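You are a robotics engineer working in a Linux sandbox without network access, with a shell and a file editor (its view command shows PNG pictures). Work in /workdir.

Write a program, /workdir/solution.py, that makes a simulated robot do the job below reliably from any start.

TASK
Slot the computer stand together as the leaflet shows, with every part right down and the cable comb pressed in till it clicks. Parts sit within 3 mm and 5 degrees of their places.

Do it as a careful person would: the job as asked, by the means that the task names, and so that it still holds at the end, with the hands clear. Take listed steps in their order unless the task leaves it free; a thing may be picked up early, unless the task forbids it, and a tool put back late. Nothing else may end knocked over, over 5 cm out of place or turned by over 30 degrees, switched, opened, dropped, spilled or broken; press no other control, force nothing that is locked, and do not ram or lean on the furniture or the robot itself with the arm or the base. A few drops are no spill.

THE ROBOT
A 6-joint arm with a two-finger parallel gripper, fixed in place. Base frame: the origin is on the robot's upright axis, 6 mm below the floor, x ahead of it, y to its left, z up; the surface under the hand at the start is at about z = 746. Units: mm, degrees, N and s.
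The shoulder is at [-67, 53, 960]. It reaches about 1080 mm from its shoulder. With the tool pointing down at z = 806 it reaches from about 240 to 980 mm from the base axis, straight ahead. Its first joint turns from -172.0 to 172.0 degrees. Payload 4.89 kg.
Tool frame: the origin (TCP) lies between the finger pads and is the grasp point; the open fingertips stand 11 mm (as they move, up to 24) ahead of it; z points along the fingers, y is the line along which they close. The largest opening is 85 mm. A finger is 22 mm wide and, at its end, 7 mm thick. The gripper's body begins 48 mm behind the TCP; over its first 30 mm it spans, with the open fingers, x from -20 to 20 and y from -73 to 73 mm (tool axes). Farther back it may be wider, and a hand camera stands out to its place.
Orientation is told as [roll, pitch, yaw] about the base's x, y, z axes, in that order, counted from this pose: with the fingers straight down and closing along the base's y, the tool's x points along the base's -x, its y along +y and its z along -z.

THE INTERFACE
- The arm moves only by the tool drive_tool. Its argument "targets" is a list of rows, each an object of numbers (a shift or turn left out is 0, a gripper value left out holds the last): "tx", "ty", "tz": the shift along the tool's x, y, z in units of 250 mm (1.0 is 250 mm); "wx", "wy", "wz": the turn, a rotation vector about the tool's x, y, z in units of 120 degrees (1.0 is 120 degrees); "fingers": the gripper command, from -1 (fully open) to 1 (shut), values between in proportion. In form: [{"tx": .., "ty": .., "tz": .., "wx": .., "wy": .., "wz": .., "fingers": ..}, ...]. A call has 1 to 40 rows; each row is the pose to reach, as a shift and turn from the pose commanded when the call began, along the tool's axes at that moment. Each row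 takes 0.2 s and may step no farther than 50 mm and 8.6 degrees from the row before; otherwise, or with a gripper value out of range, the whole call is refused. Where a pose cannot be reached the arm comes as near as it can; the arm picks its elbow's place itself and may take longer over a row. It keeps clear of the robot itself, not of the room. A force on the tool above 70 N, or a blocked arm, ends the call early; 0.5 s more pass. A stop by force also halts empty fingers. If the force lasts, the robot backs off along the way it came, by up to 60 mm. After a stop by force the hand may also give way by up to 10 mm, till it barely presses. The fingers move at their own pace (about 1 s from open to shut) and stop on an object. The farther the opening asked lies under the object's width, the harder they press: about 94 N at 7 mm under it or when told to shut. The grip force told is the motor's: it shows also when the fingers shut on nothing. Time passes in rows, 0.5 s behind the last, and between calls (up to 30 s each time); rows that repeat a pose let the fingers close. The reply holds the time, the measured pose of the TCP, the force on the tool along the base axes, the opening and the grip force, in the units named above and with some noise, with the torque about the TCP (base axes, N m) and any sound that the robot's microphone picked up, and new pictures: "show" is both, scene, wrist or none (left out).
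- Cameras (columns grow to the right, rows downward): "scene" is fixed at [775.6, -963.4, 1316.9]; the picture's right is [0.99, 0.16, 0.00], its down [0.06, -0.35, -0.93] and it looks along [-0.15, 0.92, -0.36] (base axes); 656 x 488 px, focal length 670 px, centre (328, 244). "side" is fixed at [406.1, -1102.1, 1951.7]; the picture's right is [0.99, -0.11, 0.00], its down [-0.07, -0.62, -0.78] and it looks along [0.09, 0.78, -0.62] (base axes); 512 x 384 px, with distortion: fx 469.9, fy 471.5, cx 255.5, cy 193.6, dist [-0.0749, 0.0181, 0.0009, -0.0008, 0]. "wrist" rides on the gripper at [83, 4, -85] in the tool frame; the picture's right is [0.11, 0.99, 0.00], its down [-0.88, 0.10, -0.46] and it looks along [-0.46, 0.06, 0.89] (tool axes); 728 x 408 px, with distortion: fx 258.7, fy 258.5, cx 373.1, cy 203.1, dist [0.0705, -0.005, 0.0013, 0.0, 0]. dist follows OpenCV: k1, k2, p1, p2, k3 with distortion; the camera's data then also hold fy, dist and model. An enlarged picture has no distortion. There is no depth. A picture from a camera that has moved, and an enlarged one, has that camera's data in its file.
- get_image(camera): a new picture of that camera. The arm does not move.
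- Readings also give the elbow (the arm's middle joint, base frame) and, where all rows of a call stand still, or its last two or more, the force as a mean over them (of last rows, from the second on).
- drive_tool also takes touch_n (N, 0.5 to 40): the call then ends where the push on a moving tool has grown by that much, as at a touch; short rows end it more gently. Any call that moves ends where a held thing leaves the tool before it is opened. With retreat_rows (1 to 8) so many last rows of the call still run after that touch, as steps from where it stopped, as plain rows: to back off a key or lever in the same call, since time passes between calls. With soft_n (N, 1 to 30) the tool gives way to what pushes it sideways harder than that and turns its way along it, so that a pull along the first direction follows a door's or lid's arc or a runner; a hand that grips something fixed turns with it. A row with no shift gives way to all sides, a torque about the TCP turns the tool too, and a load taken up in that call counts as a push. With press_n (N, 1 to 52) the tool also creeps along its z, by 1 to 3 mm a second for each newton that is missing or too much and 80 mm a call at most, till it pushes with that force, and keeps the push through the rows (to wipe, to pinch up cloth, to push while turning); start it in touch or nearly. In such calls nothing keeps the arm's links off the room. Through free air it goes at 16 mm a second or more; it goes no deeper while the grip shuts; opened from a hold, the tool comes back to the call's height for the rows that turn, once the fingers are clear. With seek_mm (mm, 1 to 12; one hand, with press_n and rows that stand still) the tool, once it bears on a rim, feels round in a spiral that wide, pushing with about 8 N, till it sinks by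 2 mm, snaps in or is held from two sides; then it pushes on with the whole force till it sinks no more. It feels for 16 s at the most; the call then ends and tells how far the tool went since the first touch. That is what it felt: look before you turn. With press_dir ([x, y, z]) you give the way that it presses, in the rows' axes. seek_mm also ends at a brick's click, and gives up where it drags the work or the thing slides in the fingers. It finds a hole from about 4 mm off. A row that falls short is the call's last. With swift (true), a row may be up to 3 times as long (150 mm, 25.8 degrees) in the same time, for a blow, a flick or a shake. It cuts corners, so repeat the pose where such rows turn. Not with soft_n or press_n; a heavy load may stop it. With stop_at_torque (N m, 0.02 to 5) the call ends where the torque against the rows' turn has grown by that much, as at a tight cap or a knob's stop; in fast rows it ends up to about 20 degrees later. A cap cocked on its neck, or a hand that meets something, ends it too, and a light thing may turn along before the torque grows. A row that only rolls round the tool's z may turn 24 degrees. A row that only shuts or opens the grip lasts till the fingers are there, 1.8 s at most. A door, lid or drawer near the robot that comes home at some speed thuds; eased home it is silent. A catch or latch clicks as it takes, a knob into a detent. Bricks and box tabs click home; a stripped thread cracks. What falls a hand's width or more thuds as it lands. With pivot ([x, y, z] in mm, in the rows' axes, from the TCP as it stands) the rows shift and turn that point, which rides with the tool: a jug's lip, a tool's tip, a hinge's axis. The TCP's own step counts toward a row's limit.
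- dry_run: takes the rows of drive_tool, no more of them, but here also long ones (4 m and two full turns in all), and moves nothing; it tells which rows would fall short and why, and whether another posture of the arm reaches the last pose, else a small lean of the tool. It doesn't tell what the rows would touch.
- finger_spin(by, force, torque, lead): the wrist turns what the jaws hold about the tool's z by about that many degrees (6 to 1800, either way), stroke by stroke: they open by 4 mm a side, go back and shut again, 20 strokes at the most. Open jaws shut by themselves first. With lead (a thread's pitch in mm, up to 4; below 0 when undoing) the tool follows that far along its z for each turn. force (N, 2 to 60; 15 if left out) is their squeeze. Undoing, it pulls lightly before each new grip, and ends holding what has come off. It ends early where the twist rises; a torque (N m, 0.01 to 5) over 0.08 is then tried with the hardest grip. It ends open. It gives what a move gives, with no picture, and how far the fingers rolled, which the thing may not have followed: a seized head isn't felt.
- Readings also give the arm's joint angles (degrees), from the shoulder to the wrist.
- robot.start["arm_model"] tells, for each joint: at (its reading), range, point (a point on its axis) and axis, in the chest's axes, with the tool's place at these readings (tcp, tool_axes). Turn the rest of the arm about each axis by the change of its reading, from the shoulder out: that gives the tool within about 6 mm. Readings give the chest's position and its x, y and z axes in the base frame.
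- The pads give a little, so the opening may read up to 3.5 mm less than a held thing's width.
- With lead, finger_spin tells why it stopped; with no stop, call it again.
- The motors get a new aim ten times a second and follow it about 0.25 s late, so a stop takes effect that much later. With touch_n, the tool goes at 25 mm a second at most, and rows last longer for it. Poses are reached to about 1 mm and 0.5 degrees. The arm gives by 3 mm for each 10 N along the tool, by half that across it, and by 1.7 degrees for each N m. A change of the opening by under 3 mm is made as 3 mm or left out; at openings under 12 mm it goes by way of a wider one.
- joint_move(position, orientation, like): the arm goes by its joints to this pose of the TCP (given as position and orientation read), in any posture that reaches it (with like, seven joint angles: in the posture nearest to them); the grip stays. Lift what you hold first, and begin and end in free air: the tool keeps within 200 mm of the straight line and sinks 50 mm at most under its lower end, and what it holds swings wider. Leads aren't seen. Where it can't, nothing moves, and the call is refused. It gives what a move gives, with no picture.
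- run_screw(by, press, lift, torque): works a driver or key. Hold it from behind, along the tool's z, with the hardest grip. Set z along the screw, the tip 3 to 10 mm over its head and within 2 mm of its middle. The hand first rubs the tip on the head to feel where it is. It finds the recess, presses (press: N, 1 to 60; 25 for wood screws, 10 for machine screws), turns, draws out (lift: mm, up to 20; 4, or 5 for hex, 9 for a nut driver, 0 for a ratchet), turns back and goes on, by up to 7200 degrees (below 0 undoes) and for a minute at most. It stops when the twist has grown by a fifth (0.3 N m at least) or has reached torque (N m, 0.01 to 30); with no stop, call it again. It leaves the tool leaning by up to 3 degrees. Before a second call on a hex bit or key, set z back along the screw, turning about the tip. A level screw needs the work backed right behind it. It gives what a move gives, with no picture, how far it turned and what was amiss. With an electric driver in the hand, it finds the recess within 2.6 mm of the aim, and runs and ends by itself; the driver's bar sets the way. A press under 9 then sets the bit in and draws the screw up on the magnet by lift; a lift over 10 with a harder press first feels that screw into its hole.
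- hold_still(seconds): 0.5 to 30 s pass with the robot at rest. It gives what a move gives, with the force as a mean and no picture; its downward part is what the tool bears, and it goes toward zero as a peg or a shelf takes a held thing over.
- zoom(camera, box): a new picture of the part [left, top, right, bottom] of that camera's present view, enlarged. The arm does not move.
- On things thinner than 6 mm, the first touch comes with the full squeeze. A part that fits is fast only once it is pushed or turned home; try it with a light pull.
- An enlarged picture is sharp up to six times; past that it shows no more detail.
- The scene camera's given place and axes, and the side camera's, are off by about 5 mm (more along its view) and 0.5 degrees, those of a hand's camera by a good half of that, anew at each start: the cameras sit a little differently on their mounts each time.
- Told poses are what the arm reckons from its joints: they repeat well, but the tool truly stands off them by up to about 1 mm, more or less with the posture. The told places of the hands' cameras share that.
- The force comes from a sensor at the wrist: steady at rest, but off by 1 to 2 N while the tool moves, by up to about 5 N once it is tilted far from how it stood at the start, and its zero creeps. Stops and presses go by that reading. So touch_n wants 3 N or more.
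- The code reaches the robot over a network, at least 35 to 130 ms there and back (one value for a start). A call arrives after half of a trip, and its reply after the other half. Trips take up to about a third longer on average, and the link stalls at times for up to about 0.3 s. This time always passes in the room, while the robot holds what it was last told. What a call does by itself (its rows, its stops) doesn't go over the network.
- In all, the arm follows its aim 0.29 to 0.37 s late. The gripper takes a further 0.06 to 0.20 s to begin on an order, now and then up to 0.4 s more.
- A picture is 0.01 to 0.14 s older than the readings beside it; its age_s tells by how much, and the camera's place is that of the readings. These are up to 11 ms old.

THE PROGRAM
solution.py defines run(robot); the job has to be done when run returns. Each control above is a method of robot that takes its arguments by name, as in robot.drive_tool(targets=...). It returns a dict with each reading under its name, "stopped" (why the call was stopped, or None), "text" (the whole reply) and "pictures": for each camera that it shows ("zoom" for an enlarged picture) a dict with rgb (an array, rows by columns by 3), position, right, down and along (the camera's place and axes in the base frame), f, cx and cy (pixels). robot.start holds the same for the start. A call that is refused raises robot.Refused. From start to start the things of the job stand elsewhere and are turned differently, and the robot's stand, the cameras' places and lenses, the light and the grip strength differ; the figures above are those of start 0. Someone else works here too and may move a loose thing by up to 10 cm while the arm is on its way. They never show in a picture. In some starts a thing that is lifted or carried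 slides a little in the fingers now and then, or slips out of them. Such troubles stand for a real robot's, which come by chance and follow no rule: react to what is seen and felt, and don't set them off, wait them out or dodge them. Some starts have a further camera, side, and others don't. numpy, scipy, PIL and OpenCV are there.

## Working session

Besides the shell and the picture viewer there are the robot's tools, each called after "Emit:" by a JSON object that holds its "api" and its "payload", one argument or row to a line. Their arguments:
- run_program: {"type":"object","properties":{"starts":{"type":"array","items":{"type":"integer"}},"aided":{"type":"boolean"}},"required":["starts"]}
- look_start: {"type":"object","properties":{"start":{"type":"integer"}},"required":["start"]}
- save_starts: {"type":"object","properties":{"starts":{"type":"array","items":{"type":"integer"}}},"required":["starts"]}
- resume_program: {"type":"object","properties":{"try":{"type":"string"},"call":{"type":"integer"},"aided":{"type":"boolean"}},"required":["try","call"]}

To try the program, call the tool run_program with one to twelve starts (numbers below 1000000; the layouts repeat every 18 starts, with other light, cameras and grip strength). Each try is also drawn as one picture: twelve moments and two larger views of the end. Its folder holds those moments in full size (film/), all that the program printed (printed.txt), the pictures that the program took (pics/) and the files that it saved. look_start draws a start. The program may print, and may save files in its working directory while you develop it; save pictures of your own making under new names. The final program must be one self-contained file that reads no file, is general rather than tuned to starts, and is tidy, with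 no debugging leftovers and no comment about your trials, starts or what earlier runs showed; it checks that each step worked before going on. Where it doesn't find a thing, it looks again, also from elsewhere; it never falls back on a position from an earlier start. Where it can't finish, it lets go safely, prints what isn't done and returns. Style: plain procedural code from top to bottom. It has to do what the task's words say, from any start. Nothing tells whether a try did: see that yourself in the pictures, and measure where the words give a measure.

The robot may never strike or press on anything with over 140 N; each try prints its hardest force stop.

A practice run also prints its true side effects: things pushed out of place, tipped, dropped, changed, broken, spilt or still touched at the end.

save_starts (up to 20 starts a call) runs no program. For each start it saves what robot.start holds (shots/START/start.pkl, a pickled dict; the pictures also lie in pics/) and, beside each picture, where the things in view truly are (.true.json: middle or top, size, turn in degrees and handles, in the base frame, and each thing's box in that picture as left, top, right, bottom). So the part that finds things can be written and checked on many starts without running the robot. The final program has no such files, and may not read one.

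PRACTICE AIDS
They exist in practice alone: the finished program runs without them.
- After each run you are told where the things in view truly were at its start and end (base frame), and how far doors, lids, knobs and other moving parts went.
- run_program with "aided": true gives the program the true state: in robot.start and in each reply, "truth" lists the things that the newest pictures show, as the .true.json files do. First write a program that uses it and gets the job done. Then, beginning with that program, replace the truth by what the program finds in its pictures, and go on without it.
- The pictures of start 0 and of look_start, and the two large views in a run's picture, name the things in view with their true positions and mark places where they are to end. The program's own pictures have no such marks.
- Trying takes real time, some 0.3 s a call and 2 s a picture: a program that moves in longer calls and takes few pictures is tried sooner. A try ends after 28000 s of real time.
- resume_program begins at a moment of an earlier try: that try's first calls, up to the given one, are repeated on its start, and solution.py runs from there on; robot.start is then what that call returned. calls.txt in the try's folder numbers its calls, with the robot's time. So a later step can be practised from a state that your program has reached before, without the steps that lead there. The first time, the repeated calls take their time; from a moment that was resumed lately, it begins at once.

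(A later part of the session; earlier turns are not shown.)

```bash
cd /workdir && cat src/50_look.py
```

```text
# ---------------------------------------------------------------- finding the things

def wide_views(poses):
    """A whole picture from each pose, or from a free place higher up and nearer to the robot."""
    views = []
    for T in poses:
        for back in range(0, 200, 20):
            station = pose(*-back * unit(T[:2, 3]), 0.6 * back) @ T
            if is_free(station, 30):
                travel(station, None if W.held else 85)
                views.append(wide_view())
                break
    return views


def ring(radius, height, bearings, turn=0.0):
    return [pose(yaw=bearing) @ pose(radius, 0, W.table + height, yaw=turn) @ FINGERS_DOWN
            for bearing in bearings]


def poses_around(place, distance):
    place = [*place[:2], W.table]
    return [viewpoint(place, distance, heading(place) + turn, 22) for turn in (-110, 0, 110)]


def stations_for(thing, distance, bearing):
    """Poses of the tool that show a thing, leaning toward this bearing: the best first, each with its line of sight."""
    middle, large = middle_of(thing), is_large(thing)
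    points = to_room(thing, thing.shape.skin[::7])
    points = points[points[:, 2] >= middle[2]]
    outward = pose(*middle, yaw=heading(middle) + bearing)
    options, leans = [], (42, 55) if large and abs(thing.T[2, 0]) > 0.7 else (0, 15, 30, 42)
    sides = ((3, 62), (29, 0), (3, -62)) if large else ((5, 50), (24, 0), (5, -50))
    for turn, (slant, side), lean in product(range(-150, 181, 30), sides, leans):
        T = viewpoint(middle, distance, yaw_of(W.aim) + turn, slant) @ pose(y=side)
        T = outward @ pose(pitch=-lean) @ inv(outward) @ T
        if in_reach(T):
            eye = (T @ W.mount)[:3, 3]
            cost = abs(turn) / 150 + abs(posture(T).last) / 300 + lean / 30
            ray = unit((eye - middle) @ thing.T[:3, :3] * [0.3 if thing.kind == 'rail' else 1, 1, 1])
            local = apply(inv(T @ W.mount), points)
            cost += 3 * np.any(np.abs(local[:, :2]) > local[:, 2:] * W.field, axis=1).mean()
            options.append((cost + 5 * hidden(points, eye, others(thing), 0).mean(), T, ray))
    return [(T, ray) for _, T, ray in sorted(options, key=lambda option: option[0])]


def look_at(thing, opening=None, distance=None):
    """Enlarged pictures of a thing from two sides from which it is in plain sight."""
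    views, rays, large = [], [], is_large(thing)
    for bearing in (0, 70, -70, 140, -140):
        for T, ray in stations_for(thing, distance or (230 if large else 200), bearing):
            if all(ray @ other < 0.94 for other in rays) and is_free(T):
                travel(T, opening)
                views += close_views(thing, 2 if large else 1) + ([wide_view()] if thing.base else [])
                rays.append(ray)
                if len(rays) == 2:
                    return views
    return views


def best_fit(guesses, views, reach, **freedom):
    """Of several guesses at one thing, the one that matches best once it is fitted."""
    for guess in guesses:
        fit(guess, views, level_freedom(guess, **freedom), reach)
    return max(guesses, key=lambda guess: guess.match + 0.3 * guess.score, default=None)


def foot_among(guesses, views):
    """The guess whose slots and socket show that it is the foot, turned the right way round."""
    feet = []
    for guess, turn in product(guesses, (0, 180)):
        foot, W.scale = thing_at('foot', guess.T @ pose(yaw=turn)), guess.guess[4]
        fit(foot, views, level_freedom(foot), 10, scale_freedom=0.05)
        feet.append((foot.match * foot.holes, foot, W.scale))
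    merit, foot, W.scale = max(feet, key=lambda entry: entry[0], default=(0, None, W.scale))
    return foot if merit > 0.2 else None


def find_foot():
    """Find the foot and the leaflet from high above the place that the scene camera looks at."""
    scene = make_view(W.robot.start['pictures']['scene'], 'scene')
    eye, ray = scene.told[:3, 3], scene.told[:3, 2]
    spot, views = eye + ray * (W.table - eye[2]) / ray[2], []
    for radius, height, turns in ((660, 390, (5, -15, -35)), (560, 340, (-55, -25, -5, 20)), (760, 300, (15, -5, -25))):
        views += wide_views(ring(radius, height, heading(spot) + np.array(turns)))
        guesses = []
        for W.table in W.table + np.array([-10, 10, 0]):
            guesses += search('foot', views, spot, 650, 3, any_scale=True)
        foot = foot_among(guesses, views)
        if foot:
            W.foot, W.things, W.table = foot, [foot], foot.T[2, 3] - FOOT_HEIGHT * W.scale
            guesses = search('leaflet', views + [scene], foot.T[:3, 3], 600, 3)
            W.zone = pose(*foot.T[:3, 3], yaw=heading(foot.T[:3, 3]))
            guesses = [guess for guess in guesses if guess.score > max(0.25, 0.8 * guesses[0].score)]
            W.things += [best_fit(guesses, views, 20, rise=0)] if guesses else []
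            return
    raise Setback('the foot was not found')


def calibrate():
    """Fit the foot, the kit's scale and the hand camera's seat together, to pictures from many sides."""
    place, views = W.foot.T[:3, 3], []
    for distance, turn, roll, pitch in ((300, 0, 0, 0), (240, -80, 0, 0), (240, 70, 0, 0),
                                        (240, 0, 20, 12), (240, 0, -20, -12), (170, 0, 0, 0)):
        T = viewpoint(place, distance, heading(place) + turn, 18, roll, pitch)
        T = next((T for T in (pose(*-back * unit(place[:2])) @ T for back in (0, 40, 80)) if is_free(T)), None)
        if T is not None:
            travel(T)
            views += close_views(W.foot, 2)
    for reach in (10, 5, 2):
        fit(W.foot, views, level_freedom(W.foot), reach, (4, 0.5), 0.05)
    if W.foot.match < 0.45:
        raise Setback('the foot could not be measured')
    W.table = W.foot.T[2, 3] - FOOT_HEIGHT * W.scale


def fit_foot(views, places=(), strict=True):
    """Fit the foot with all that stands on it, near where it was or one of these poses; tells whether it shows.

    Its long edges match even after a shift along them, so a strict fit asks for its ends and slots too.
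    """
    old, parts = W.foot.T, [thing for thing in W.things if thing.base is W.foot and is_large(thing)]
    SHAPES['stand'] = foot_shape([to_model(W.foot, to_room(part, hull.points))
                                  for part in parts for hull in part.shape.hulls])
    guesses = [thing_at('stand', T @ pose(x, y)) for T, x, y in product([old, *places], (0, 4, -4), (0, 4, -4))]
    for guess in guesses:
        fit(guess, views, level_freedom(guess, 5, 0.1, 3), 3, blockers=others(W.foot, *parts))
        guess.score = guess.match + 0.3 * (guess.holes + guess.ends) - 0.008 * min(8, norm((guess.T - old)[:2, 3]))
    stand = max(guesses, key=lambda guess: guess.score)
    if stand.match < 0.42 or strict and min(stand.ends, 1 if parts else stand.holes) < 0.38:
        return False
    W.foot.T = stand.T
    fit(W.foot, views, level_freedom(W.foot, 0.3, 0.1, 0.2), 1.5)
    for thing in W.things:
        if thing.base:
            thing.T = W.foot.T @ inv(old) @ thing.T
    return True


def find_foot_again():
    """Find the foot after it has been pushed; it is taken to have turned by less than a right angle."""
    for distance in (340, 420):
        old, known = W.foot.T, W.things
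        views = wide_views(poses_around(old[:3, 3], distance))
        W.things = [thing for thing in others(W.foot) if not thing.base]
        guesses, W.things = search('foot', views, old[:3, 3], 160, 6), known
        places = [pose(*guess.T[:2, 3], old[2, 3], yaw=heading(guess.T[:2, 0] * (guess.T[:2, 0] @ old[:2, 0])))
                  for guess in guesses]
        if fit_foot(views, places, strict=False) and fit_foot(look_at(W.foot, distance=290), strict=False):
            return
    raise Setback('the foot was lost')


def likeliest(kind, views, centre, radius, any_face):
    """Guesses at things of this kind that are not yet known, the best first."""
    guesses = search(kind, views, centre, radius, KIT[kind] + 3, any_face)
    if SHAPES[kind].colour != 'wood':
        return [guess for guess in guesses if guess.score > max(0.12, 0.5 * guesses[0].score)][:4]
    best_fit(guesses, views, 6, rise=5 if any_face else 0.3, tip=5 * any_face)
    guesses = [guess for guess in guesses if guess.score + guess.match / 3 > 0.5]
    return sorted(guesses, key=lambda guess: -guess.score - guess.match / 3 - guess.ends / 2 * (kind == 'rail'))[:4]


def survey(turn=0.0):
    """Pictures of all the table that is in reach."""
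    bearing = heading(W.foot.T[:3, 3])
    return wide_views(ring(510, 270, bearing + np.linspace(-32, 34, 4), turn)
                      + ring(790, 270, bearing + np.linspace(32, -32, 6), turn))


def take_stock():
    views = W.survey = survey()
    W.black = gripper_colour(views)
    for thing in others(W.foot):
        thing.T[2, 3] = W.table
        fit(thing, views, level_freedom(thing, rise=0), 12)
    for kind in KIT:
        for guess in likeliest(kind, views, W.foot.T[:3, 3], 700, False):
            if len(loose_parts(kind)) < KIT[kind] and not overlaps(guess):
                W.things.append(guess)
    # The pictures are kept, with the parts painted out, to tell later what has changed.
    for view in views:
        view.rgb[silhouette(view, [thing for thing in W.things if thing.kind in HOLDS])] = 255, 0, 255
    # Between the large things there is surely table, and between the rails their board.
    outline, board = (ConvexHull(np.concatenate([to_room(thing, thing.shape.points)[:, :2] for thing in things]))
                      for things in (filter(is_large, W.things), loose_parts('rail') or [W.foot]))
    grid = np.array(list(product(*map(np.arange, outline.min_bound, outline.max_bound, (25, 25)), [W.table])))
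    W.spots, W.board = grid[gap_to([outline.equations], grid[:, :2]) < -30], board.equations


def loose_parts(kind):
    return [thing for thing in W.things if thing.kind == kind and not thing.base]


def fitted_parts(kind):
    return [thing for thing in W.things if thing.kind == kind and thing.base]


def lose(part):
    """Strike a part that is no longer where it was thought to be, and remember that place."""
    W.things, W.lost_at = others(part), middle_of(part)
    W.held = None if W.held is part else W.held


def levelled(thing):
    """A copy of the thing, with the axis that is nearest to the vertical set upright."""
    up = thing.T[2, :3]
    axis = np.sign(up) * (np.abs(up) == np.abs(up).max())
    return turned(thing, np.degrees(np.arccos(min(axis @ up, 1))) * unit(np.cross(axis, up)))


def measure(part):
    """Look closely at a loose part, to see exactly how it lies; tells whether it is there."""
    views, large = look_at(part, 50), is_large(part)
    known, W.things = W.things, others(part)
    if large:
        shifts = range(-30, 31, 10) if part.kind == 'rail' else [0]
        guesses = [thing_at(part.kind, part.T @ pose(x=shift)) for shift in shifts]
    else:
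        guesses = search(part.kind, views, middle_of(part), 25, 8, True, apart=0)
        guesses = [guess for guess in guesses if guess.score > 0.15]
    for guess in guesses:
        propped = large or middle_of(guess)[2] > W.table + 55
        tip = (3 if large else 10) * (propped and np.abs(guess.T[2, :3]).max() < 0.9999)
        fit(guess, views, level_freedom(guess, rise=10 if propped else 1, tip=tip), 7 if large else 3)
    if guesses:
        best = max(guesses, key=lambda guess: guess.evidence)
        for roll in range(0, 360, 90 if part.kind == 'rail' else 360):
            guesses.append(turned(best, (roll, 0, 0)))
            fit(guesses[-1], views, level_freedom(guesses[-1], tip=10), 6)
            guesses[-1].evidence -= 0 if large else 6
            guesses.append(levelled(guesses[-1]))
            fit(guesses[-1], views, level_freedom(guesses[-1]), 4)
    guesses = [guess for guess in guesses if guess.match > 0.6 and guess.ends > 0.4 and not overlaps(guess)]
    W.things = known
    if guesses:
        vars(part).update(vars(max(guesses, key=lambda guess: guess.evidence)))
        if part.kind == 'rail' and part.holes <= 0.35:
            part.shape = SHAPES['plain rail']
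    return bool(guesses)


def second_views(place=None):
    """New pictures from where the first survey took its own: all, or those that show this place."""
    views = []
    for earlier in W.survey:
        _, local, there = project(earlier, np.zeros(3) if place is None else np.r_[place[:2], W.table])
        if place is None or there and norm(local) < 650:
            travel(earlier.hand.T, 85)
            views.append(wide_view())
            views[-1].earlier = earlier
    return views


def searches(place):
    """Ever wider searches for a lost part: pictures, with the middle and the radius of what they cover."""
    if place is not None:
        yield second_views(place), place, 240
        yield wide_views(poses_around(place, 330)), place, 240
    yield second_views(), W.zone[:3, 3], 700
    for turn in (70, -70):
        yield survey(turn), W.zone[:3, 3], 700


def confirm(guess, checked):
    """Add a guess to the known things if a close look bears it out; no place is checked more than twice."""
    if sum(norm(middle_of(guess) - middle) < 15 for middle in checked) >= 2:
        return False
    checked.append(middle_of(guess))
    if not measure(guess):
        return False
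    W.things.append(guess)
    return True


def is_complete(kind):
    return sum(thing.kind == kind for thing in W.things) >= KIT[kind]


def recover(kind):
    """Find the parts of this kind that have gone astray, and those that a falling one may have hit."""
    place, W.lost_at, checked = W.lost_at, None, []
    if place is not None:
        W.things = others(*[part for part in loose_parts(kind)
                            if norm((middle_of(part) - place)[:2]) < 1.3 * part.shape.radius])
    for views, centre, radius in searches(place):
        while any(confirm(guess, checked) for guess in likeliest(kind, views, centre, radius, True)):
            if is_complete(kind):
                return


def fetch(kind, plain):
    """Find and measure a loose part. The nearest to the foot comes first: it may be in the way."""
    for _ in range(4):
        if not is_complete(kind):
            recover(kind)
        if not loose_parts(kind):
            break
        for part in sorted(loose_parts(kind), key=lambda part: (
                plain and part.holes > 0.35, norm(middle_of(part) - W.foot.T[:3, 3]))):
            if not measure(part):
                lose(part)
                break
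            if not (plain and part.holes > 0.35):
                return part
        else:
            W.things = others(*loose_parts(kind))
    raise GiveUp('it was not found')
```

```bash
cd /workdir && cat src/20_see.py src/30_find.py
```

```text
# ---------------------------------------------------------------- pictures

def told_pose(picture):
    T = np.eye(4)
    axes = np.c_[picture['right'], picture['down'], picture['along']]
    T[:3, :3], T[:3, 3] = Rotation.from_matrix(axes).as_matrix(), picture['position']
    return T


def lens_of(picture):
    """The camera matrix, for pixels counted from the middle of the first one."""
    return np.array([[picture['f'], 0, picture['cx'] - 0.5],
                     [0, picture.get('fy', picture['f']), picture['cy'] - 0.5], [0, 0, 1]])


def make_view(picture, camera):
    """A picture without distortion, with its camera, its grain and the hand as it stood."""
    K, rgb = lens_of(picture), np.asarray(picture['rgb'], np.float32)
    # A much enlarged picture is shrunk again, which evens out its grain.
    shrink = 2 if K[0, 0] > 740 else 1
    rgb = cv2.resize(rgb, None, fx=1 / shrink, fy=1 / shrink, interpolation=cv2.INTER_AREA)
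    K[:2] = (K[:2] + [0, 0, 0.5]) / shrink - [0, 0, 0.5]
    filled = np.ones(rgb.shape[:2], np.uint8)
    if picture.get('dist') is not None:
        maps = cv2.initUndistortRectifyMap(K, np.array(picture['dist'], float), None, K,
                                           rgb.shape[1::-1], cv2.CV_32F)
        rgb = cv2.remap(rgb, *maps, cv2.INTER_CUBIC, borderMode=cv2.BORDER_REPLICATE)
        filled = cv2.remap(filled, *maps, cv2.INTER_NEAREST)
    filled = cv2.erode(filled, np.ones((9, 9), np.uint8), borderValue=0)
    rgb = cv2.GaussianBlur(rgb.clip(0, 255), (0, 0), 0.8)
    grain = max(0.4, float(np.median(norm(rgb[:, 2:] - rgb[:, :-2]))) / 2)
    return SimpleNamespace(rgb=rgb, filled=filled, K=K, told=told_pose(picture), camera=camera, grain=grain,
                           hand=hand_at(W.tool, W.opening), earlier=None)


def eye_of(view):
    return view.told @ W.camera_error[view.camera]


def pixel_index(view, pixels):
    """Rows and columns of these pixels, kept inside the picture."""
    return tuple((pixels[..., 1 - k].clip(0, view.filled.shape[k] - 1) + 0.5).astype(int) for k in (0, 1))


def project(view, points):
    """Pixels of these points, their places in the camera's axes, and whether the picture has them."""
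    local = apply(inv(eye_of(view)), points)
    pixels = local[..., :2] / np.maximum(local[..., 2:], 1) * view.K.diagonal()[:2] + view.K[:2, 2]
    return pixels, local, (local[..., 2] > 20) & (view.filled[pixel_index(view, pixels)] > 0)


def hidden(points, eye, things, swell):
    """Whether one of these things, swollen by so much, lies between the eye and each point."""
    covered = np.zeros(len(points), bool)
    for thing in things:
        starts, end = to_model(thing, points), to_model(thing, eye)
        for planes in thing.shape.solids:
            at_start = starts @ planes[:, :3].T + planes[:, 3] - swell
            change = planes[:, :3] @ end + planes[:, 3] - swell - at_start
            crossing = -at_start / np.where(change == 0, 1e-9, change)
            enters = np.where(change < 0, crossing, 0).max(1).clip(0)
            covered |= enters < np.where(change >= 0, crossing, 1).min(1).clip(None, 1)
    return covered


def edges_in_sight(thing, eye, blockers):
    """Which of a thing's edge points show from this eye."""
    model = thing.shape
    toward = unit(to_model(thing, eye) - model.points)
    front1, front2 = (np.sum(toward * face, axis=1) > 0.5 * model.hole for face in (model.face1, model.face2))
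    shown = np.flatnonzero(front1 ^ front2 if model.rounded else front1 | front2)
    shown = shown[~hidden(to_room(thing, model.points[shown]), eye, [thing], -0.05)]
    points = to_room(thing, model.points[shown])
    return shown[~hidden(points + 2.5 * unit(eye - points), eye, blockers, 0.7)]


def wide_view():
    return make_view(W.robot.get_image(camera='wrist')['pictures']['wrist'], 'wrist')


def zoomed_views(points, times, count, camera='wrist'):
    """Up to count enlarged pictures that together show as many of these points as they can."""
    lens = W.robot.start['pictures'][camera]
    eye = (W.tool @ W.mount if camera == 'wrist' else told_pose(lens)) @ W.camera_error[camera]
    local = apply(inv(eye), points)
    local = local[local[:, 2] > 0.6 * norm(local[:, :2])]
    if not len(local):
        return []
    distortion = np.zeros(5) if lens.get('dist') is None else np.array(lens['dist'], float)
    pixels = cv2.projectPoints(local, np.zeros(3), np.zeros(3), lens_of(lens), distortion)[0][:, 0]
    size = np.array(np.shape(lens['rgb'])[1::-1], float)
    pixels, half, views = pixels[np.all((pixels > 0) & (pixels < size), axis=1)], size / times / 2, []
    enough = 0.04 * len(pixels)
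    centres = np.array(list(product(*np.linspace(half, size - half, 41).T)))
    while len(views) < count and len(pixels) > enough:
        reach = (np.abs(pixels - centres[:, None]) / half).max(-1)
        best = np.argmax(np.sum((reach < 0.95) * (2 - reach ** 4), axis=1))
        if np.sum(reach[best] < 0.95) <= enough:
            break
        box = np.r_[centres[best] - half, centres[best] + half].clip(0, np.tile(size, 2))
        reply = W.robot.zoom(camera=camera, box=box.tolist())
        views.append(make_view(reply['pictures']['zoom'], camera))
        pixels = pixels[reach[best] >= 0.95]
    return views


# ---------------------------------------------------------------- fitting a model to pictures

def edge_offsets(thing, view, shown, reach):
    """Look across each shown edge, within about reach mm, for where the picture has it.

    Gives the offsets in mm (NaN where there is no edge), the size of a pixel there, the points,
    and the direction in which each offset is measured.
    """
    points = to_room(thing, thing.shape.points[shown])
    along = thing.shape.along[shown] @ thing.T[:3, :3].T
    across = unit(np.cross(along, points - eye_of(view)[:3, 3]))
    pixels = project(view, points)[0]
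    tangent = unit(project(view, points + along)[0] - pixels)
    normal = tangent[:, ::-1] * [-1, 1]
    mm = 1 / np.sum((project(view, points + across)[0] - pixels) * normal, axis=1)
    width = np.maximum(reach / np.abs(mm), 2.0)
    steps = np.arange(-int(width.max()) - 3, int(width.max()) + 4)
    line = pixels[:, None] + steps[:, None] * normal[:, None]
    profile = np.mean([cv2.remap(view.rgb, (line + k * tangent[:, None]).astype(np.float32), None,
                                 cv2.INTER_LINEAR, borderMode=cv2.BORDER_REPLICATE)
                       for k in (-2.4, -1.2, 0, 1.2, 2.4)], axis=0)
    slope = norm(profile[:, 2:] - profile[:, :-2]) / 2
    left, mid, right, steps = slope[:, :-2], slope[:, 1:-1], slope[:, 2:], steps[2:-2]
    peak = (mid >= left) & (mid > right) & (mid > 1.8 * view.grain + 0.004 * norm(profile[:, 2:-2]))
    merit = peak * (np.abs(steps) <= width[:, None]) * np.sqrt(mid) * np.exp(-(steps / width[:, None]) ** 2)
    best = np.arange(len(points)), merit.argmax(1)
    fraction = (left[best] - right[best]) / (2 * (left[best] - 2 * mid[best] + right[best]) - 1e-6)
    return np.where(merit[best] > 0, (steps[best[1]] + fraction) * mm, np.nan), np.abs(mm), points, across


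def fit(thing, views, freedom, reach=4.0, camera_freedom=(0, 0), scale_freedom=0.0, blockers=None):
    """Move a thing's model onto its edges in the views; gives how well it matches (0 to 1).

    Also noted: how well its holes and its ends match, and the sum of the evidence for this pose.
    Freedom says by how much it may be off along and about its own axes; the camera's place and
    turn and the kit's scale are fitted too where they are given freedom.
    """
    blockers = others(thing) if blockers is None else blockers
    spread = np.r_[freedom, np.repeat(camera_freedom, 3), scale_freedom] + 1e-6
    total, sighted = np.zeros(13), None
    thing.match, thing.holes, thing.ends, thing.evidence = 0.0, 0.0, 0.0, -np.inf
    for window in np.geomspace(reach, 0.7, 7):
        if sighted is None or np.abs(step_between(sighted, thing.T)).max() > 1.5:
            sighted = thing.T
            in_sight = [edges_in_sight(thing, eye_of(view)[:3, 3], blockers + [view.hand]) for view in views]
        rows = []
        for view, shown in zip(views, in_sight):
            shown = shown[project(view, to_room(thing, thing.shape.points[shown]))[2]]
            if len(shown):
                offset, mm, points, across = edge_offsets(thing, view, shown, window)
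                effects = [sign * np.c_[across @ T[:3, :3],
                                        np.radians(np.cross(points - T[:3, 3], across)) @ T[:3, :3]]
                           for sign, T in ((1, thing.T), (-1, eye_of(view)))]
                growth = np.sum((points - thing.T[:3, 3]) * across, axis=1)
                rows.append(np.c_[effects[0], effects[1], growth, offset, mm, thing.shape.hole[shown],
                                  thing.shape.end[shown]])
        if sum(map(len, rows)) < 12:
            return 0.0
        rows = np.concatenate(rows)
        found = ~np.isnan(rows[:, 13])
        effect, offset, mm, hole = rows[:, :13], np.nan_to_num(rows[:, 13]), rows[:, 14], rows[:, 15] > 0
        change = np.zeros(13)
        for tolerance in (0.6, 0.4, 0.25, 0.25):
            miss = (offset - effect @ change) / np.maximum(tolerance * window, 0.5 * mm)
            weight = found / (1 + miss ** 2) ** 2 / (0.3 ** 2 + mm ** 2)
            change = np.linalg.solve(effect.T * weight @ effect + np.diag(spread ** -2),
                                     effect.T @ (weight * offset) - total / spread ** 2)
        total += change
        thing.T = thing.T @ from_step(change[:6])
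        W.camera_error[views[0].camera] = W.camera_error[views[0].camera] @ from_step(change[6:12])
        W.scale *= 1 + change[12]
    agrees = found * np.exp(-((offset - effect @ change) / (0.45 + 0.5 * mm)) ** 2)
    thing.match = agrees[~hole].sum() / (np.sum(~hole) + 3)
    thing.holes = agrees[hole].sum() / (np.sum(hole) + 3)
    thing.ends = (agrees @ rows[:, 16] + 1) / (rows[:, 16].sum() + 2)
    # A tilted pose needs more proof than a level one. A rail's ends and notches tell the most.
    doubt = 0.6 + 0.08 * (np.abs(thing.T[2, :3]).max() < 0.9999) - 0.3 * rows[:, 16] * (thing.kind == 'rail')
    thing.evidence = np.sum((agrees - doubt)[~hole]) + max(0, np.sum(agrees[hole] - 0.35))
    return thing.match


def level_freedom(thing, shift=10.0, rise=10.0, turn=10.0, tip=0.0):
    """Freedom in a thing's own axes for sliding, rising, turning about the vertical and tipping."""
    upright = thing.T[2, :3] ** 2
    upright = np.where(upright < 0.02, 0, np.where(upright > 0.98, 1, upright))
    return np.r_[shift + (rise - shift) * upright, tip + (turn - tip) * upright]


def close_views(thing, count):
    """Enlarged pictures of a thing from where the hand is, as large as count of them allow."""
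    eye = W.tool @ W.mount
    shown = edges_in_sight(thing, eye[:3, 3], others(thing) + [hand_at(W.tool, W.opening)])
    shown = np.repeat(shown, 1 + 5 * thing.shape.end[shown] * (thing.kind == 'rail'))
    distance = norm(middle_of(thing) - eye[:3, 3])
    times = np.clip(0.8 * count ** 0.75 * distance / (thing.shape.radius + 12), 1.7, 5)
    return zoomed_views(to_room(thing, thing.shape.points[shown]), times, count)


# ---------------------------------------------------------------- searching pictures for a thing

DIRECTIONS = 12
OUTLOOKS = unit(np.array([way for way in product(range(-3, 4), repeat=3) if max(np.abs(way)) == 3]))


def edge_maps(rgb, grain, gain=125):
    """For each direction, where the picture has an edge that runs that way."""
    level = np.log(rgb + 15 + 10 * grain)
    dx, dy = (cv2.Sobel(level, cv2.CV_32F, k, 1 - k, scale=gain) for k in (1, 0))
    edges = cv2.Canny(dx.astype(np.int16), dy.astype(np.int16), 22, 40, L2gradient=True) > 0
    rise = np.arctan2(2 * np.sum(dx * dy, axis=2), np.sum(dx * dx - dy * dy, axis=2)) / 2
    return np.uint8([edges & (np.abs(np.cos(rise - k * np.pi / DIRECTIONS)) < 0.27) for k in range(DIRECTIONS)])


def silhouette(view, things):
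    """The pixels on and just around these things."""
    mask = np.zeros_like(view.filled)
    for thing in things:
        for hull in thing.shape.hulls:
            pixels, local, _ = project(view, to_room(thing, hull.points))
            if local[:, 2].max() > 20:
                outline = cv2.convexHull(pixels.astype(np.int32))
                cv2.drawContours(cv2.fillConvexPoly(mask, outline, 1), [outline], 0, 1, 7)
    return mask > 0


def sight_of(view, colour):
    """What a view shows of things not yet known: how much of their colour each pixel has, and for each
    direction the pixels to the nearest edge that runs that way (-1 where nothing is seen).

    Edges of known things do not count, nor does what an earlier view from the same place showed already.
    """
    edges, shade, known = edge_maps(view.rgb, view.grain), tint(view, colour), np.zeros_like(view.filled)
    for thing in others(W.held):
        shown = edges_in_sight(thing, eye_of(view)[:3, 3], others(thing))
        (a, _, there), (b, _, _) = (project(view, to_room(thing, (thing.shape.points + side * thing.shape.span)[shown]))
                                    for side in (-0.6, 0.6))
        cv2.polylines(known, list(np.int32(np.stack([a, b], axis=1)[there] + 0.5)), False, 1, 2)
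    edges[:, known > 0] = 0
    if view.earlier:
        ground = apply(view.hand.T, list(product((-200, 50), (-200, 200), [view.hand.T[2, 3] - W.table])))
        warp = cv2.getPerspectiveTransform(*(np.float32(project(each, ground)[0]) for each in (view.earlier, view)))
        old = cv2.warpPerspective(view.earlier.rgb, warp, known.shape[::-1], borderMode=cv2.BORDER_REPLICATE)
        edges[np.array([cv2.dilate(each, np.ones((3, 3))) for each in edge_maps(old, view.grain, 190)]) > 0] = 0
        ratio = np.log((view.rgb + 20) / (old + 20))
        ratio -= np.median(ratio[::4, ::4], axis=(0, 1))
        light = ratio.mean(2)
        change = 12 * norm(ratio - light[..., None]) + 5 * np.maximum(light, -0.2 - light).clip(0) - 0.4
        shade = cv2.erode(change, np.ones((3, 3))).clip(0, 1) * shade
    seen = (view.filled > 0) & ~silhouette(view, [view.hand])
    distances = [np.where(seen, cv2.distanceTransform(1 - each, cv2.DIST_L2, 3).clip(0, 999), -1) for each in edges]
    return view, shade, np.array(distances, np.float16)


def tint(view, colour):
    """How much of this colour each pixel has; about 0 where there is none, and 1 or more on the thing."""
    level = np.percentile(view.rgb[::4, ::4], 40 if colour == 'white' else 70)
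    r, g, b = np.log((view.rgb + 8) / (level + 8)).transpose(2, 0, 1)
    if colour == 'wood':
        return (5 * (r - b - 0.1)).clip(0, 1)
    if colour == 'white':
        return (2 * np.minimum(r, b)).clip(0, 3)
    if colour == 'orange':
        return (2 * (1.4 * r - b - 0.65)).clip(0, 3)
    if colour == 'teal':
        return (2.5 * (g - r - 0.2)).clip(0, 3)
    # Unlike a shadow on the table or on wood, a black thing has the hue of the black gripper.
    dark = (-2.5 * np.maximum(np.maximum(r, g), b)).clip(0, 1.5)
    r, g, b = r - W.black[0], g - W.black[1], b - W.black[2]
    return dark / (1 + ((r - b - 0.05) / 0.24) ** 4 + ((g - (r + b) / 2) / 0.1) ** 4)


def gripper_colour(views):
    pixels = [view.rgb[cv2.erode(silhouette(view, [view.hand]) * view.filled, np.ones((25, 25))) > 0]
              for view in views]
    return np.log(np.median(np.concatenate(pixels), axis=0) + 8)


def rests_of(model):
    """The poses in which a model lies still on the plane z = 0, with its middle over the origin."""
    planes = np.unique(ConvexHull(np.concatenate([h.points for h in model.hulls])).equations.round(5), axis=0)
    centre = np.average([hull.points.mean(0) for hull in model.hulls], 0, [h.volume for h in model.hulls])
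    rests = []
    for *down, offset in planes:
        T = pose(z=-offset, roll=heading((-down[2], -down[1])), pitch=np.degrees(np.arcsin(down[0])))
        ring = apply(T, centre) * [1, 1, 0] + np.array(list(product((-2, 2), (-2, 2), [0])))
        if gap_to([planes], apply(inv(T), ring)).max() < 0.01:
            rests.append(pose(*-apply(T, model.middle)[:2]) @ T)
    return rests


def coarse_scores(model, turns, middles, floors, sights, tolerance, count):
    """How well the model's edges and colour show at each pose: scaled axes, middle and height of its floor."""
    chosen = np.flatnonzero(~model.hole | (model is SHAPES['foot']))
    chosen = chosen[np.linspace(0, len(chosen) - 1, count).astype(int)]
    offsets, along = model.points[chosen] - model.middle, model.along[chosen]
    above = turns[:, 2] @ offsets.T > (floors - middles[:, 2] - 2)[:, None]
    total, contrast, weight = np.zeros((3, len(middles)))
    blockers = [thing for thing in others(W.held) if not is_plate(thing)]
    for view, colour, distances in sights:
        eye, lens, centre = eye_of(view), np.float32(view.K.diagonal()[:2]), np.float32(view.K[:2, 2])
        local = np.float32(apply(inv(eye), middles))
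        there = np.all(np.abs(local[:, :2]) < local[:, 2:] * centre / lens + 0.7 * model.radius, axis=1)
        there[there] = ~hidden(middles[there], eye[:3, 3], blockers, 0)
        axes, local = np.float32(eye[:3, :3].T @ turns[there]).swapaxes(1, 2), local[there, None]
        spokes, runs = np.float32(offsets) @ axes, np.float32(along) @ axes
        depth = np.maximum((local + spokes)[..., 2:], 20)
        slopes = (local + spokes)[..., :2] / depth
        runs, spokes = (lens * (way[..., :2] - slopes * way[..., 2:]) / depth for way in (runs, spokes))
        pixels = slopes * lens + centre
        direction = np.rint(np.arctan2(runs[..., 1], runs[..., 0]) * (DIRECTIONS / np.pi)).astype(int)
        distance = distances[(direction % DIRECTIONS, *pixel_index(view, pixels))]
        toward = -np.sum(axes * local, axis=2)
        front1, front2 = (toward @ face[chosen].T > np.sum(offsets * face[chosen], axis=1)
                          for face in (model.face1, model.face2))
        shown = (front1 ^ front2 if model.rounded else front1 | front2) & (distance >= 0) & above[there]
        shown &= ~model.covered[:, chosen][np.argmax(toward @ OUTLOOKS.T, axis=1)]
        near = shown * np.minimum(1, 12 * model.radius / norm(local)) ** 2
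        total[there] += np.sum(near / (1 + (distance / (0.7 + tolerance * lens[0] / depth[..., 0])) ** 2), axis=1)
        weight[there] += near.sum(1)
        if model.colour != 'wood':
            inner, outer = (colour[pixel_index(view, pixels + part * spokes / model.radius ** 0.5)]
                            for part in (-1.7, 1.7))
            contrast[there] += np.sum(near * (inner - outer), axis=1)
    weight += 0.1 * count
    return total / weight * (np.tanh(1.5 * contrast / weight) if model.colour != 'wood' else 1)


def lies_of(kind, any_face=False):
    """The ways a thing may lie: its pose on what bears it, and the height of that over the table."""
    rests = rests_of(SHAPES[kind])
    if any_face:
        rests = [T for T in rests if apply(T, SHAPES[kind].middle)[2] < 25 or lean_of(T) < 1]
        rests = [T for T in rests if kind == 'cheek' or min(T[2, :2]) > -0.01]
        heights = {'rail': (4, 17, 35, 60, 85, 110), 'cheek': (0, 17, 35)}
        rails = [(rail.T[2, 3] - W.table) / W.scale - 2 for rail in fitted_parts('rail')]
        lies = list(product(rests, heights.get(kind, (0, BOARD_HEIGHT, RACK_HEIGHT, *rails))))
    else:
        heights = {'foot': [0], 'rack': [0], 'leaflet': [0], 'cheek': [], 'rail': [BOARD_HEIGHT]}
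        lies = list(product([pose(z=-SHAPES[kind].skin[:, 2].min())], heights.get(kind, [0, RACK_HEIGHT])))
    return lies + [(pose(), RACK_HEIGHT)] * (kind in ('cheek', 'stop', 'pad'))


def plate_gaps(places):
    """How far each place is, seen from above, outside the foot and the rack."""
    gaps = np.full(len(places), 1000.0)
    for thing in W.things:
        if is_plate(thing):
            local = np.abs(to_model(thing, places)) - thing.shape.skin.max(0)
            gaps = np.minimum(gaps, local[:, :2].max(1))
    return gaps


def seeds_for(kind, sights, grid, lies, anywhere):
    """Rows of a middle, a lie and the colour seen there, where the thing could be."""
    model, seeds = SHAPES[kind], []
    heights = np.array([apply(T, model.middle)[2] + support for T, support in lies]) * W.scale
    for level in np.unique(np.round(heights / 8)):
        places, total, weight = grid + [0, 0, 8 * level], 0.25 * (kind == 'leaflet'), 0.3
        for view, colour, distances in sights:
            pixels, _, there = project(view, places)
            there &= distances[(0, *pixel_index(view, pixels))] >= 0
            total, weight = total + there * colour[pixel_index(view, pixels)].clip(0, 1.5), weight + there
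        share = total / weight
        likely = np.flatnonzero(share > 0.25)
        for thing in others(W.held):
            likely = likely[gap_to(thing.shape.solids, to_model(thing, places[likely])) > -4]
        for lie in np.flatnonzero(np.round(heights / 8) == level):
            support = lies[lie][1]
            gaps = plate_gaps(places[likely]) * (1 if support >= RACK_HEIGHT else -1)
            borne = likely[(gaps < 5) | (anywhere and (support <= RACK_HEIGHT or model.radius > 50))]
            seeds.append(np.c_[grid[borne] + [0, 0, heights[lie]], [lie] * len(borne), share[borne]])
    return np.concatenate(seeds)


def overlaps(guess):
    """Whether a guess lies in the table or in a known thing of its kind."""
    model = guess.shape
    core = to_room(guess, model.middle + 0.6 * (model.skin - model.middle))
    return clearance(core, [thing for thing in others(guess) if thing.kind == guess.kind]) < -1


def search(kind, views, centre, radius, count, any_face=False, any_scale=False, apart=25.0):
    """The likeliest poses for a thing of this kind within the radius, as things with a score and a scale."""
    model, lies, random = SHAPES[kind], lies_of(kind, any_face), W.random
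    step, alone = min(max(model.radius / 20, 4), radius / 8), thing_at(kind, pose())
    model.covered = np.array([hidden(to_room(alone, model.points), 1000 * way, [alone], -1) for way in OUTLOOKS])
    sights = [sight_of(view, model.colour) for view in views]
    grid = np.array(list(product(*[np.arange(-radius, radius, step)] * 2, [0.0])))
    grid = grid[norm(grid) < radius] + [*centre[:2], W.table]
    seeds = seeds_for(kind, sights, grid[in_zone(grid)], lies, any_face) if views else []
    if not len(seeds):
        return []
    size = min(100000 if any_scale or any_face else 60000, int(len(seeds) * model.radius / 2))
    seeds = random.choice(seeds, size, p=seeds[:, 4] ** 3 / np.sum(seeds[:, 4] ** 3))
    scales = (0.88, 1.12) if any_scale else (W.scale, W.scale)
    # A guess: its middle, yaw, scale, lie and tilt. The best of each neighbourhood breeds the next round.
    propped = any_face and model.radius > 50
    tilts = random.normal(size=(size, 2)) * propped * np.minimum(seeds[:, 2:3] - W.table, 60) / 3
    guesses = np.c_[seeds[:, :3], random.uniform(0, 360, size), random.uniform(*scales, size), seeds[:, 3], tilts]
    spread = step * np.array([1, 1, 1 if any_scale or propped else 0.1, 70 / model.radius, 0.005, 0,
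                              0.7 * propped, 0.7 * propped])
    for part, points, cells in ((1, 40, 600), (0.7, 80, 200), (0.5, 120, 80), (0.3, 160, 40), (0.2, 160, 40)):
        guesses[:, 4] = guesses[:, 4].clip(*scales)
        turns = Rotation.from_euler('zxy', guesses[:, [3, 6, 7]], degrees=True).as_matrix()
        turns = turns @ np.array([T[:3, :3] for T, _ in lies])[guesses[:, 5].astype(int)]
        floors = W.table + W.scale * np.array([-99 if propped else support or -99 for _, support in lies])[guesses[:, 5].astype(int)]
        scores = np.concatenate([
            coarse_scores(model, turns[some] * guesses[some, 4, None, None], guesses[some, :3], floors[some],
                          sights, part * step, points)
            for some in np.array_split(np.arange(len(guesses)), len(guesses) // 2000 + 1)])
        order = np.argsort(-scores)
        cell = np.round(guesses[order][:, [0, 1, 3, 5]] / [3 * step, 3 * step, 30, 1])
        kept = order[np.sort(np.unique(cell, axis=0, return_index=True)[1])[:cells]]
        best, children = guesses[kept], np.repeat(guesses[kept], int(300 / cells ** 0.5), axis=0)
        guesses = np.r_[best, children + random.normal(size=children.shape) * spread * part * 0.7]
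    found = []
    for guess, turn, score in zip(best, turns[kept], scores[kept]):
        thing = thing_at(kind, pose(*guess[:3] - guess[4] * turn @ model.middle))
        thing.T[:3, :3], thing.guess, thing.score = turn, guess, score
        if not any(norm(other.guess[:2] - guess[:2]) < apart if apart else other.guess[5] == guess[5]
                   and abs(wrap(2 * (other.guess[3] - guess[3]))) < 40 for other in found) and not overlaps(thing):
            found.append(thing)
    return found[:count]
```

```bash
cd /workdir && cat dev/hooks.py && cat tools/rep.sh tools/ed.py && cat tools/t_drop.py
```

```text
# ======== development hooks (not part of the final program)
import pickle, time, traceback
LOG = []
NAMES = {'stand foot':'foot','side cheek':'cheek','slotted rail':'rail','plain rail':'rail','front stop':'stop','rest pad':'pad','cable comb':'comb','cheek rack':'rack','computer stand leaflet':'leaflet'}
def dbg(*a):
    with np.printoptions(precision=1, suppress=True, linewidth=200):
        print(getattr(getattr(W,'robot',None),'n',0), *[round(float(x),2) if isinstance(x,(float,np.floating)) else x for x in a], file=open('dbg.txt','a'))
def snapshot():
    ix=lambda t: next((i for i,u in enumerate(W.things) if u is t),None)
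    return dict(scale=W.scale, table=W.table, err=dict(W.camera_error), things=[(t.kind,t.T.copy(),dict(seat=t.seat,base=ix(t.base),holes=t.holes,score=t.score)) for t in W.things], grip=W.grip, held=ix(W.held), aim=W.aim, spots=list(W.spots), sounds=list(W.sounds), zone=W.zone, lost=LOST[0])
class Spy:
    def __init__(s, robot):
        s._r = robot; s.start = robot.start; s.Refused = robot.Refused; s.truth = robot.start.get('truth'); s.n = 0; s.npic=0; s.busy=0
        s.file=open('log.pkl','wb'); pickle.dump(robot.start,s.file)
    def __getattr__(s, name):
        def call(**kw):
            t=time.time(); r = getattr(s._r, name)(**kw); s.n += 1; s.busy+=time.time()-t
            if r.get('truth') is not None: s.truth = r['truth']
            for k, c in r.get('pictures', {}).items():
                s.npic+=1
                pickle.dump(dict(pic=dict(c, rgb=cv2.imencode('.png', c['rgb'])[1]), camera=kw.get('camera'), tool=W.tool, opening=W.opening, truth=r.get('truth'), tag='/'.join(STACK), n=s.n, state=snapshot()), s.file); s.file.flush()
            if 'position' in r:
                s.clock=r['clock']
                known=('clock','position','orientation','wrist_','mean force','gripper_width','grip_force','joint','elbow','chest')
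                extra=[l[:170] for l in r['text'].split('\n') if not l.startswith(known)]
                opts={k:v for k,v in kw.items() if k!='targets'}
                print(s.n, r['clock'], STACK[-1:], len(kw.get('targets',[])), opts, r['position'], r['orientation'], 'F', r['wrist_force'], r['wrist_torque'], 'w', r['gripper_width'], r['grip_force'], 'j7', r['joint angles'][6], extra, file=open('moves.txt','a'))
            return r
        return call
def true_things(truth):
    out=[]
    for t in truth or []:
        if t['name'] in NAMES:
            k=NAMES[t['name']]; th=thing_at(k,None); th.name=t['name']; th.tilt=t['tilt']
            th.T=pose(*t['centre'],yaw=t['yaw']+(90 if k in('cheek','leaflet') else 0))@pose(*(-th.shape.middle*scale_of(th)))
            out.append(th)
    return out
def say(t):
    if isinstance(t,np.ndarray) and t.shape==(4,4): return f'<{t[0,3]:.0f},{t[1,3]:.0f},{t[2,3]:.1f}>'
    if isinstance(t,np.ndarray): return np.array2string(t,precision=1,suppress_small=True)
    if hasattr(t,'G'): return f'grasp at {say(t.G)} w{t.width:.0f} o{t.opening:.0f} tw{t.twist} #{t.index}'
    if hasattr(t,'kind'):
        m=middle_of(t); s=f'{t.kind}({m[0]:.0f},{m[1]:.0f},{m[2]:.0f} l{lean_of(t.T):.0f} s{t.score:.2f} m{t.match:.2f}'+(f' h{t.holes:.2f} e{t.ends:.2f}' if t.shape.radius>50 else '')
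        c=[middle_of(u)-m for u in true_things(getattr(W.robot,'truth',None)) if u.kind==t.kind]
        return s+(' true%+.0f%+.0f%+.0f'%tuple(min(c,key=norm)) if c else '')+')'
    if isinstance(t,(list,tuple)): return '' if t and hasattr(t[0],'rgb') else '['+' '.join(say(u) for u in t[:4])+']'
    if isinstance(t,(float,np.floating)): return f'{t:.1f}'
    return '' if callable(t) else str(t)
STACK=[]; LOST=[None]; _lose=lose
def lose(part):
    _lose(part); LOST[0]=(part.kind,W.lost_at)
def spy_on(name, args=1, after=None):
    f=globals().get(name)
    if f is None: return
    def g(*a,**k):
        STACK.append(name); t=time.process_time()
        try: r=f(*a,**k)
        except (Setback,GiveUp) as e:
            if not hasattr(e,'told'): e.told=1; dbg('  '*len(STACK)+'!!', name, type(e).__name__, e)
            raise
        finally: STACK.pop()
        t=time.process_time()-t
        if args is not None: dbg('  '*len(STACK)+name, *[say(x) for x in a[:args]], *(['->',say(r)] if r is not None else []), *([after(*a)] if after else []), *([f'{t:.0f}s'] if t>3 else []))
        return r
    globals()[name]=g
def hook_all():
    spy_on('find_foot',0,lambda:say(W.things)+f' s{W.scale:.3f}'); spy_on('calibrate',0,lambda:say(W.foot)+f' s{W.scale:.3f} '+say(step_between(np.eye(4),W.camera_error['wrist'])))
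    spy_on('take_stock',0,lambda:' '.join(say(t) for t in W.things))
    spy_on('measure_grip',1,lambda p,g:say(inv(W.grip)[:3,3])); spy_on('fit_foot',0,lambda *v:say(W.foot))
    spy_on('push',2,lambda T,*a:f'height {W.tool[2,3]-T[2,3]:.1f}')
    for n in 'sway_of measure plan still_there offset_of refit likeliest turn_up nudge roll_over straighten press_on install lose set_down'.split(): spy_on(n)
    for n in 'find_foot_again withdraw true_up'.split(): spy_on(n,0)
    spy_on('feel_down',0); spy_on('sticks',0); spy_on('press_and_draw',0,lambda T:say(step_between(W.tool,T)[:3]))
    for n in 'set_upright pick insert measure_seat close_on let_go fetch recover survey second_views'.split(): spy_on(n,None)
def verdict():
    if not W.robot.truth: return
    W.robot.get_image(camera='scene'); T=W.robot.truth; f=[t for t in T if t['name']=='stand foot'][0]; s=W.scale
    F=pose(*f['centre'],yaw=heading(W.foot.T[:3,0])); out=[]; worst=0
    goals={'comb':[(0,-35,12.5)],'cheek':[(x,0,56.2) for x in(-95,95)],'rail':[(0,y,75.7+.342*y) for y in(-68,0,68)],'stop':[(x,-68,74.5) for x in(-55,55)],'pad':[(x,68,112) for x in(-55,55)]}
    for t in T:
        k=NAMES.get(t['name'])
        if k in goals:
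            d=min((apply(inv(F),t['centre'])-s*np.array(g) for g in goals[k]),key=norm); worst=max(worst,norm(d))
            out.append(f"{k}{d.round(1).tolist()}t{t['tilt']}" if norm(d)>1.9 or t['tilt']>1 else '')
    dbg('VERDICT',len(out),f'worst {worst:.1f}',*filter(None,out))
_run = run
def run(robot):
    t0=time.time(); spy=Spy(robot); hook_all()
    try: _run(spy); verdict()
    except Exception: dbg(traceback.format_exc()); raise
    finally:
        dbg('real', time.time()-t0, 'robot', spy.busy, 'cpu', time.process_time(), 'pics', spy.npic, 'clock', spy.__dict__.get('clock'))
# short report of a run number
for d in /workdir/runs/$1_start${2:-*}; do echo "== ${d##*/}"; python3 - $d <<'P'
import sys,re
out='';S=[]
for l in open(sys.argv[1]+'/dbg.txt'):
    w=l.split()
    if len(w)<2: continue
    n,k=w[0],w[1]
    if k=='calibrate': out+=re.search(r'm0\.\d+',l).group()+' '+re.search(r' s[01]\.\d{3}',l).group()+' |'
    elif k=='measure' and 'False' in l: out+=f' notthere@{n}:{w[2].split("(")[0]}'
    elif k=='feel_down': out+=f' f{w[3]}'
    elif k=='push': out+=(' p' if 'True' in l else ' P!')+l.split('height ')[1].split()[0]
    elif k=='offset_of':
        v=[float(x) for x in l.split('[')[-1].split(']')[0].split()]
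        if max(map(abs,v[1:] if 'rail' in l else v))>1.45: out+=f' off@{n}'+str(v).replace(' ','')
    elif k=='sway_of':
        S.append(float(l.split('-> ')[1].split()[0]))
        if len(S)%2==0 and (abs(S[-1]+S[-2])>1.75 or abs(S[-1]-S[-2])>1.2): out+=f' ~{S[-2]}/{S[-1]}'
    elif k=='true_up': out+=' T'+w[3][0]+'|'
    elif k=='install': out+=f' {w[2][0]}{w[3][0]}@{n}|'
    elif k in('straighten','press_on','turn_up','find_foot_again'): out+=f' {k.upper()}@{n}'
    elif k=='!!': out+=f' !!{n} '+' '.join(w[2:])+';'
    elif k=='VERDICT': out+='\n  '+l.strip()
    elif k=='real': out+=' '+' '.join(x.split('.')[0] for x in w[1:])
    elif 'Error' in l or 'File ' in l: out+='\n'+l.strip()
out=re.sub(r"( !!\d+ ([^;]*);)( !!\d+ \2;)+",r"\1(rep)",out).replace(" Setback","");out=re.sub(r" f-?[01]\.\d p-?[01]\.\d","",out);print(out if len(out)<1400 else out[:1000]+' ... '+out[-400:])
P
done
def sub(p, *pairs):
    p='/workdir/src/'+p; s=open(p).read()
    for a,b in zip(pairs[::2],pairs[1::2]):
        assert s.count(a)==1, (s.count(a), a)
        s=s.replace(a,b)
    open(p,'w').write(s)
def func(p, name, text):
    import re
    p='/workdir/src/'+p; s=open(p).read()
    m=re.search(r'^def '+name+r'\(.*?(?=\n\n\n|\Z)', s, re.S|re.M); assert m, name
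    open(p,'w').write(s[:m.start()]+text.strip('\n')+s[m.end():] if text else s[:m.start()]+s[m.end()+3:])
# usage: t_drop.py KINDS N MODE [layouts] ; MODE path|in|next
exec(open('/workdir/tools/off.py').read())
import textwrap
LAY=pickle.load(open('tools/layouts.pkl','rb')); load('runs/020_start14'); N=int(sys.argv[2]); MODE=sys.argv[3]; TT=[]; tot={}
ACT=[]
def travel(T,o=None): W.tool=W.aim=T
def move(*S,**k): W.tool=W.aim=S[-1]
def pick(part,g): W.cur=part; ACT.append('t' if g.twist else 'g')
def set_down(goal):
    part=W.cur; part.T=raised(goal,-3)
for k,(things,W.scale,W.table,_) in sorted(LAY.items()):
    if len(sys.argv)>4 and str(k) not in sys.argv[4].split(','): continue
    rng=np.random.default_rng(k); W.things=[thing_at(a,T) for a,T,n in things]; W.spots=[]
    src=open('/workdir/src/50_look.py').read(); exec(textwrap.dedent(src[src.index('    # Between the large'):src.index('def loose_parts')]))
    W.foot=[t for t in W.things if t.kind=='foot'][0]; placed={'foot':W.foot}; out=f'{k}:'; W.zone=pose(*W.foot.T[:3,3],yaw=heading(W.foot.T[:3,3]))
    for name,kind,base,place in STEPS:
        c=[t for t in W.things if t.kind==kind and t.seat is None]
        if not c: continue
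        part=c[0]; base=placed[base]; home=middle_of(part); seats=free_seats(kind,base,place)
        if kind in sys.argv[1]:
            for _ in range(N):
                for _ in range(500):
                    R=[T for T in rests_of(part.shape) if apply(T,part.shape.middle)[2]<25]; r=R[rng.integers(len(R))].copy(); r[:3,3]*=W.scale
                    p=home+rng.uniform()*((base.T@seats[0])[:3,3]-home)+rng.normal(size=3)*40; yaw=rng.uniform(0,360); z=0
                    if MODE=='in': p=to_room(W.foot,[*rng.uniform(-90,90,2),0])
                    if MODE=='next' and len(c)>1: p=to_room(c[1],[rng.normal()*8,rng.choice([-1,1])*rng.uniform(20,28),0]); yaw=heading(c[1].T[:3,0])+rng.normal(); z=8
                    part.T=pose(*p[:2],W.table+(17*W.scale if plate_gaps([p])[0]<0 else z),yaw=yaw)@r
                    if clearance(to_room(part,part.shape.skin),others(part))>-0.5: break
                res='X'; ACT.clear(); p0=to_model(W.foot,middle_of(part))
                for it in range(7):
                    t0=time.time(); n=len(ACT)
                    if plan(part,[base.T@s for s in seats],56 if kind=='cheek' else 31,base): res='.'; break
                    try: turn_up(part)
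                    except Setback: res='N'; break
                    finally: TT.append(time.time()-t0)
                    if len(ACT)==n: ACT.append('p')
                out+=' '+''.join(ACT)+res+(f'({p0[0]:.0f},{p0[1]:.0f})' if res!='.' else ''); tot[res]=tot.get(res,0)+1
        part.seat=seats[0]; part.base=base; part.T=base.T@seats[0]; placed[name]=part
    print(out,end='  ',flush=True)
print(tot,'time',np.mean(TT).round(),np.max(TT).round())
```

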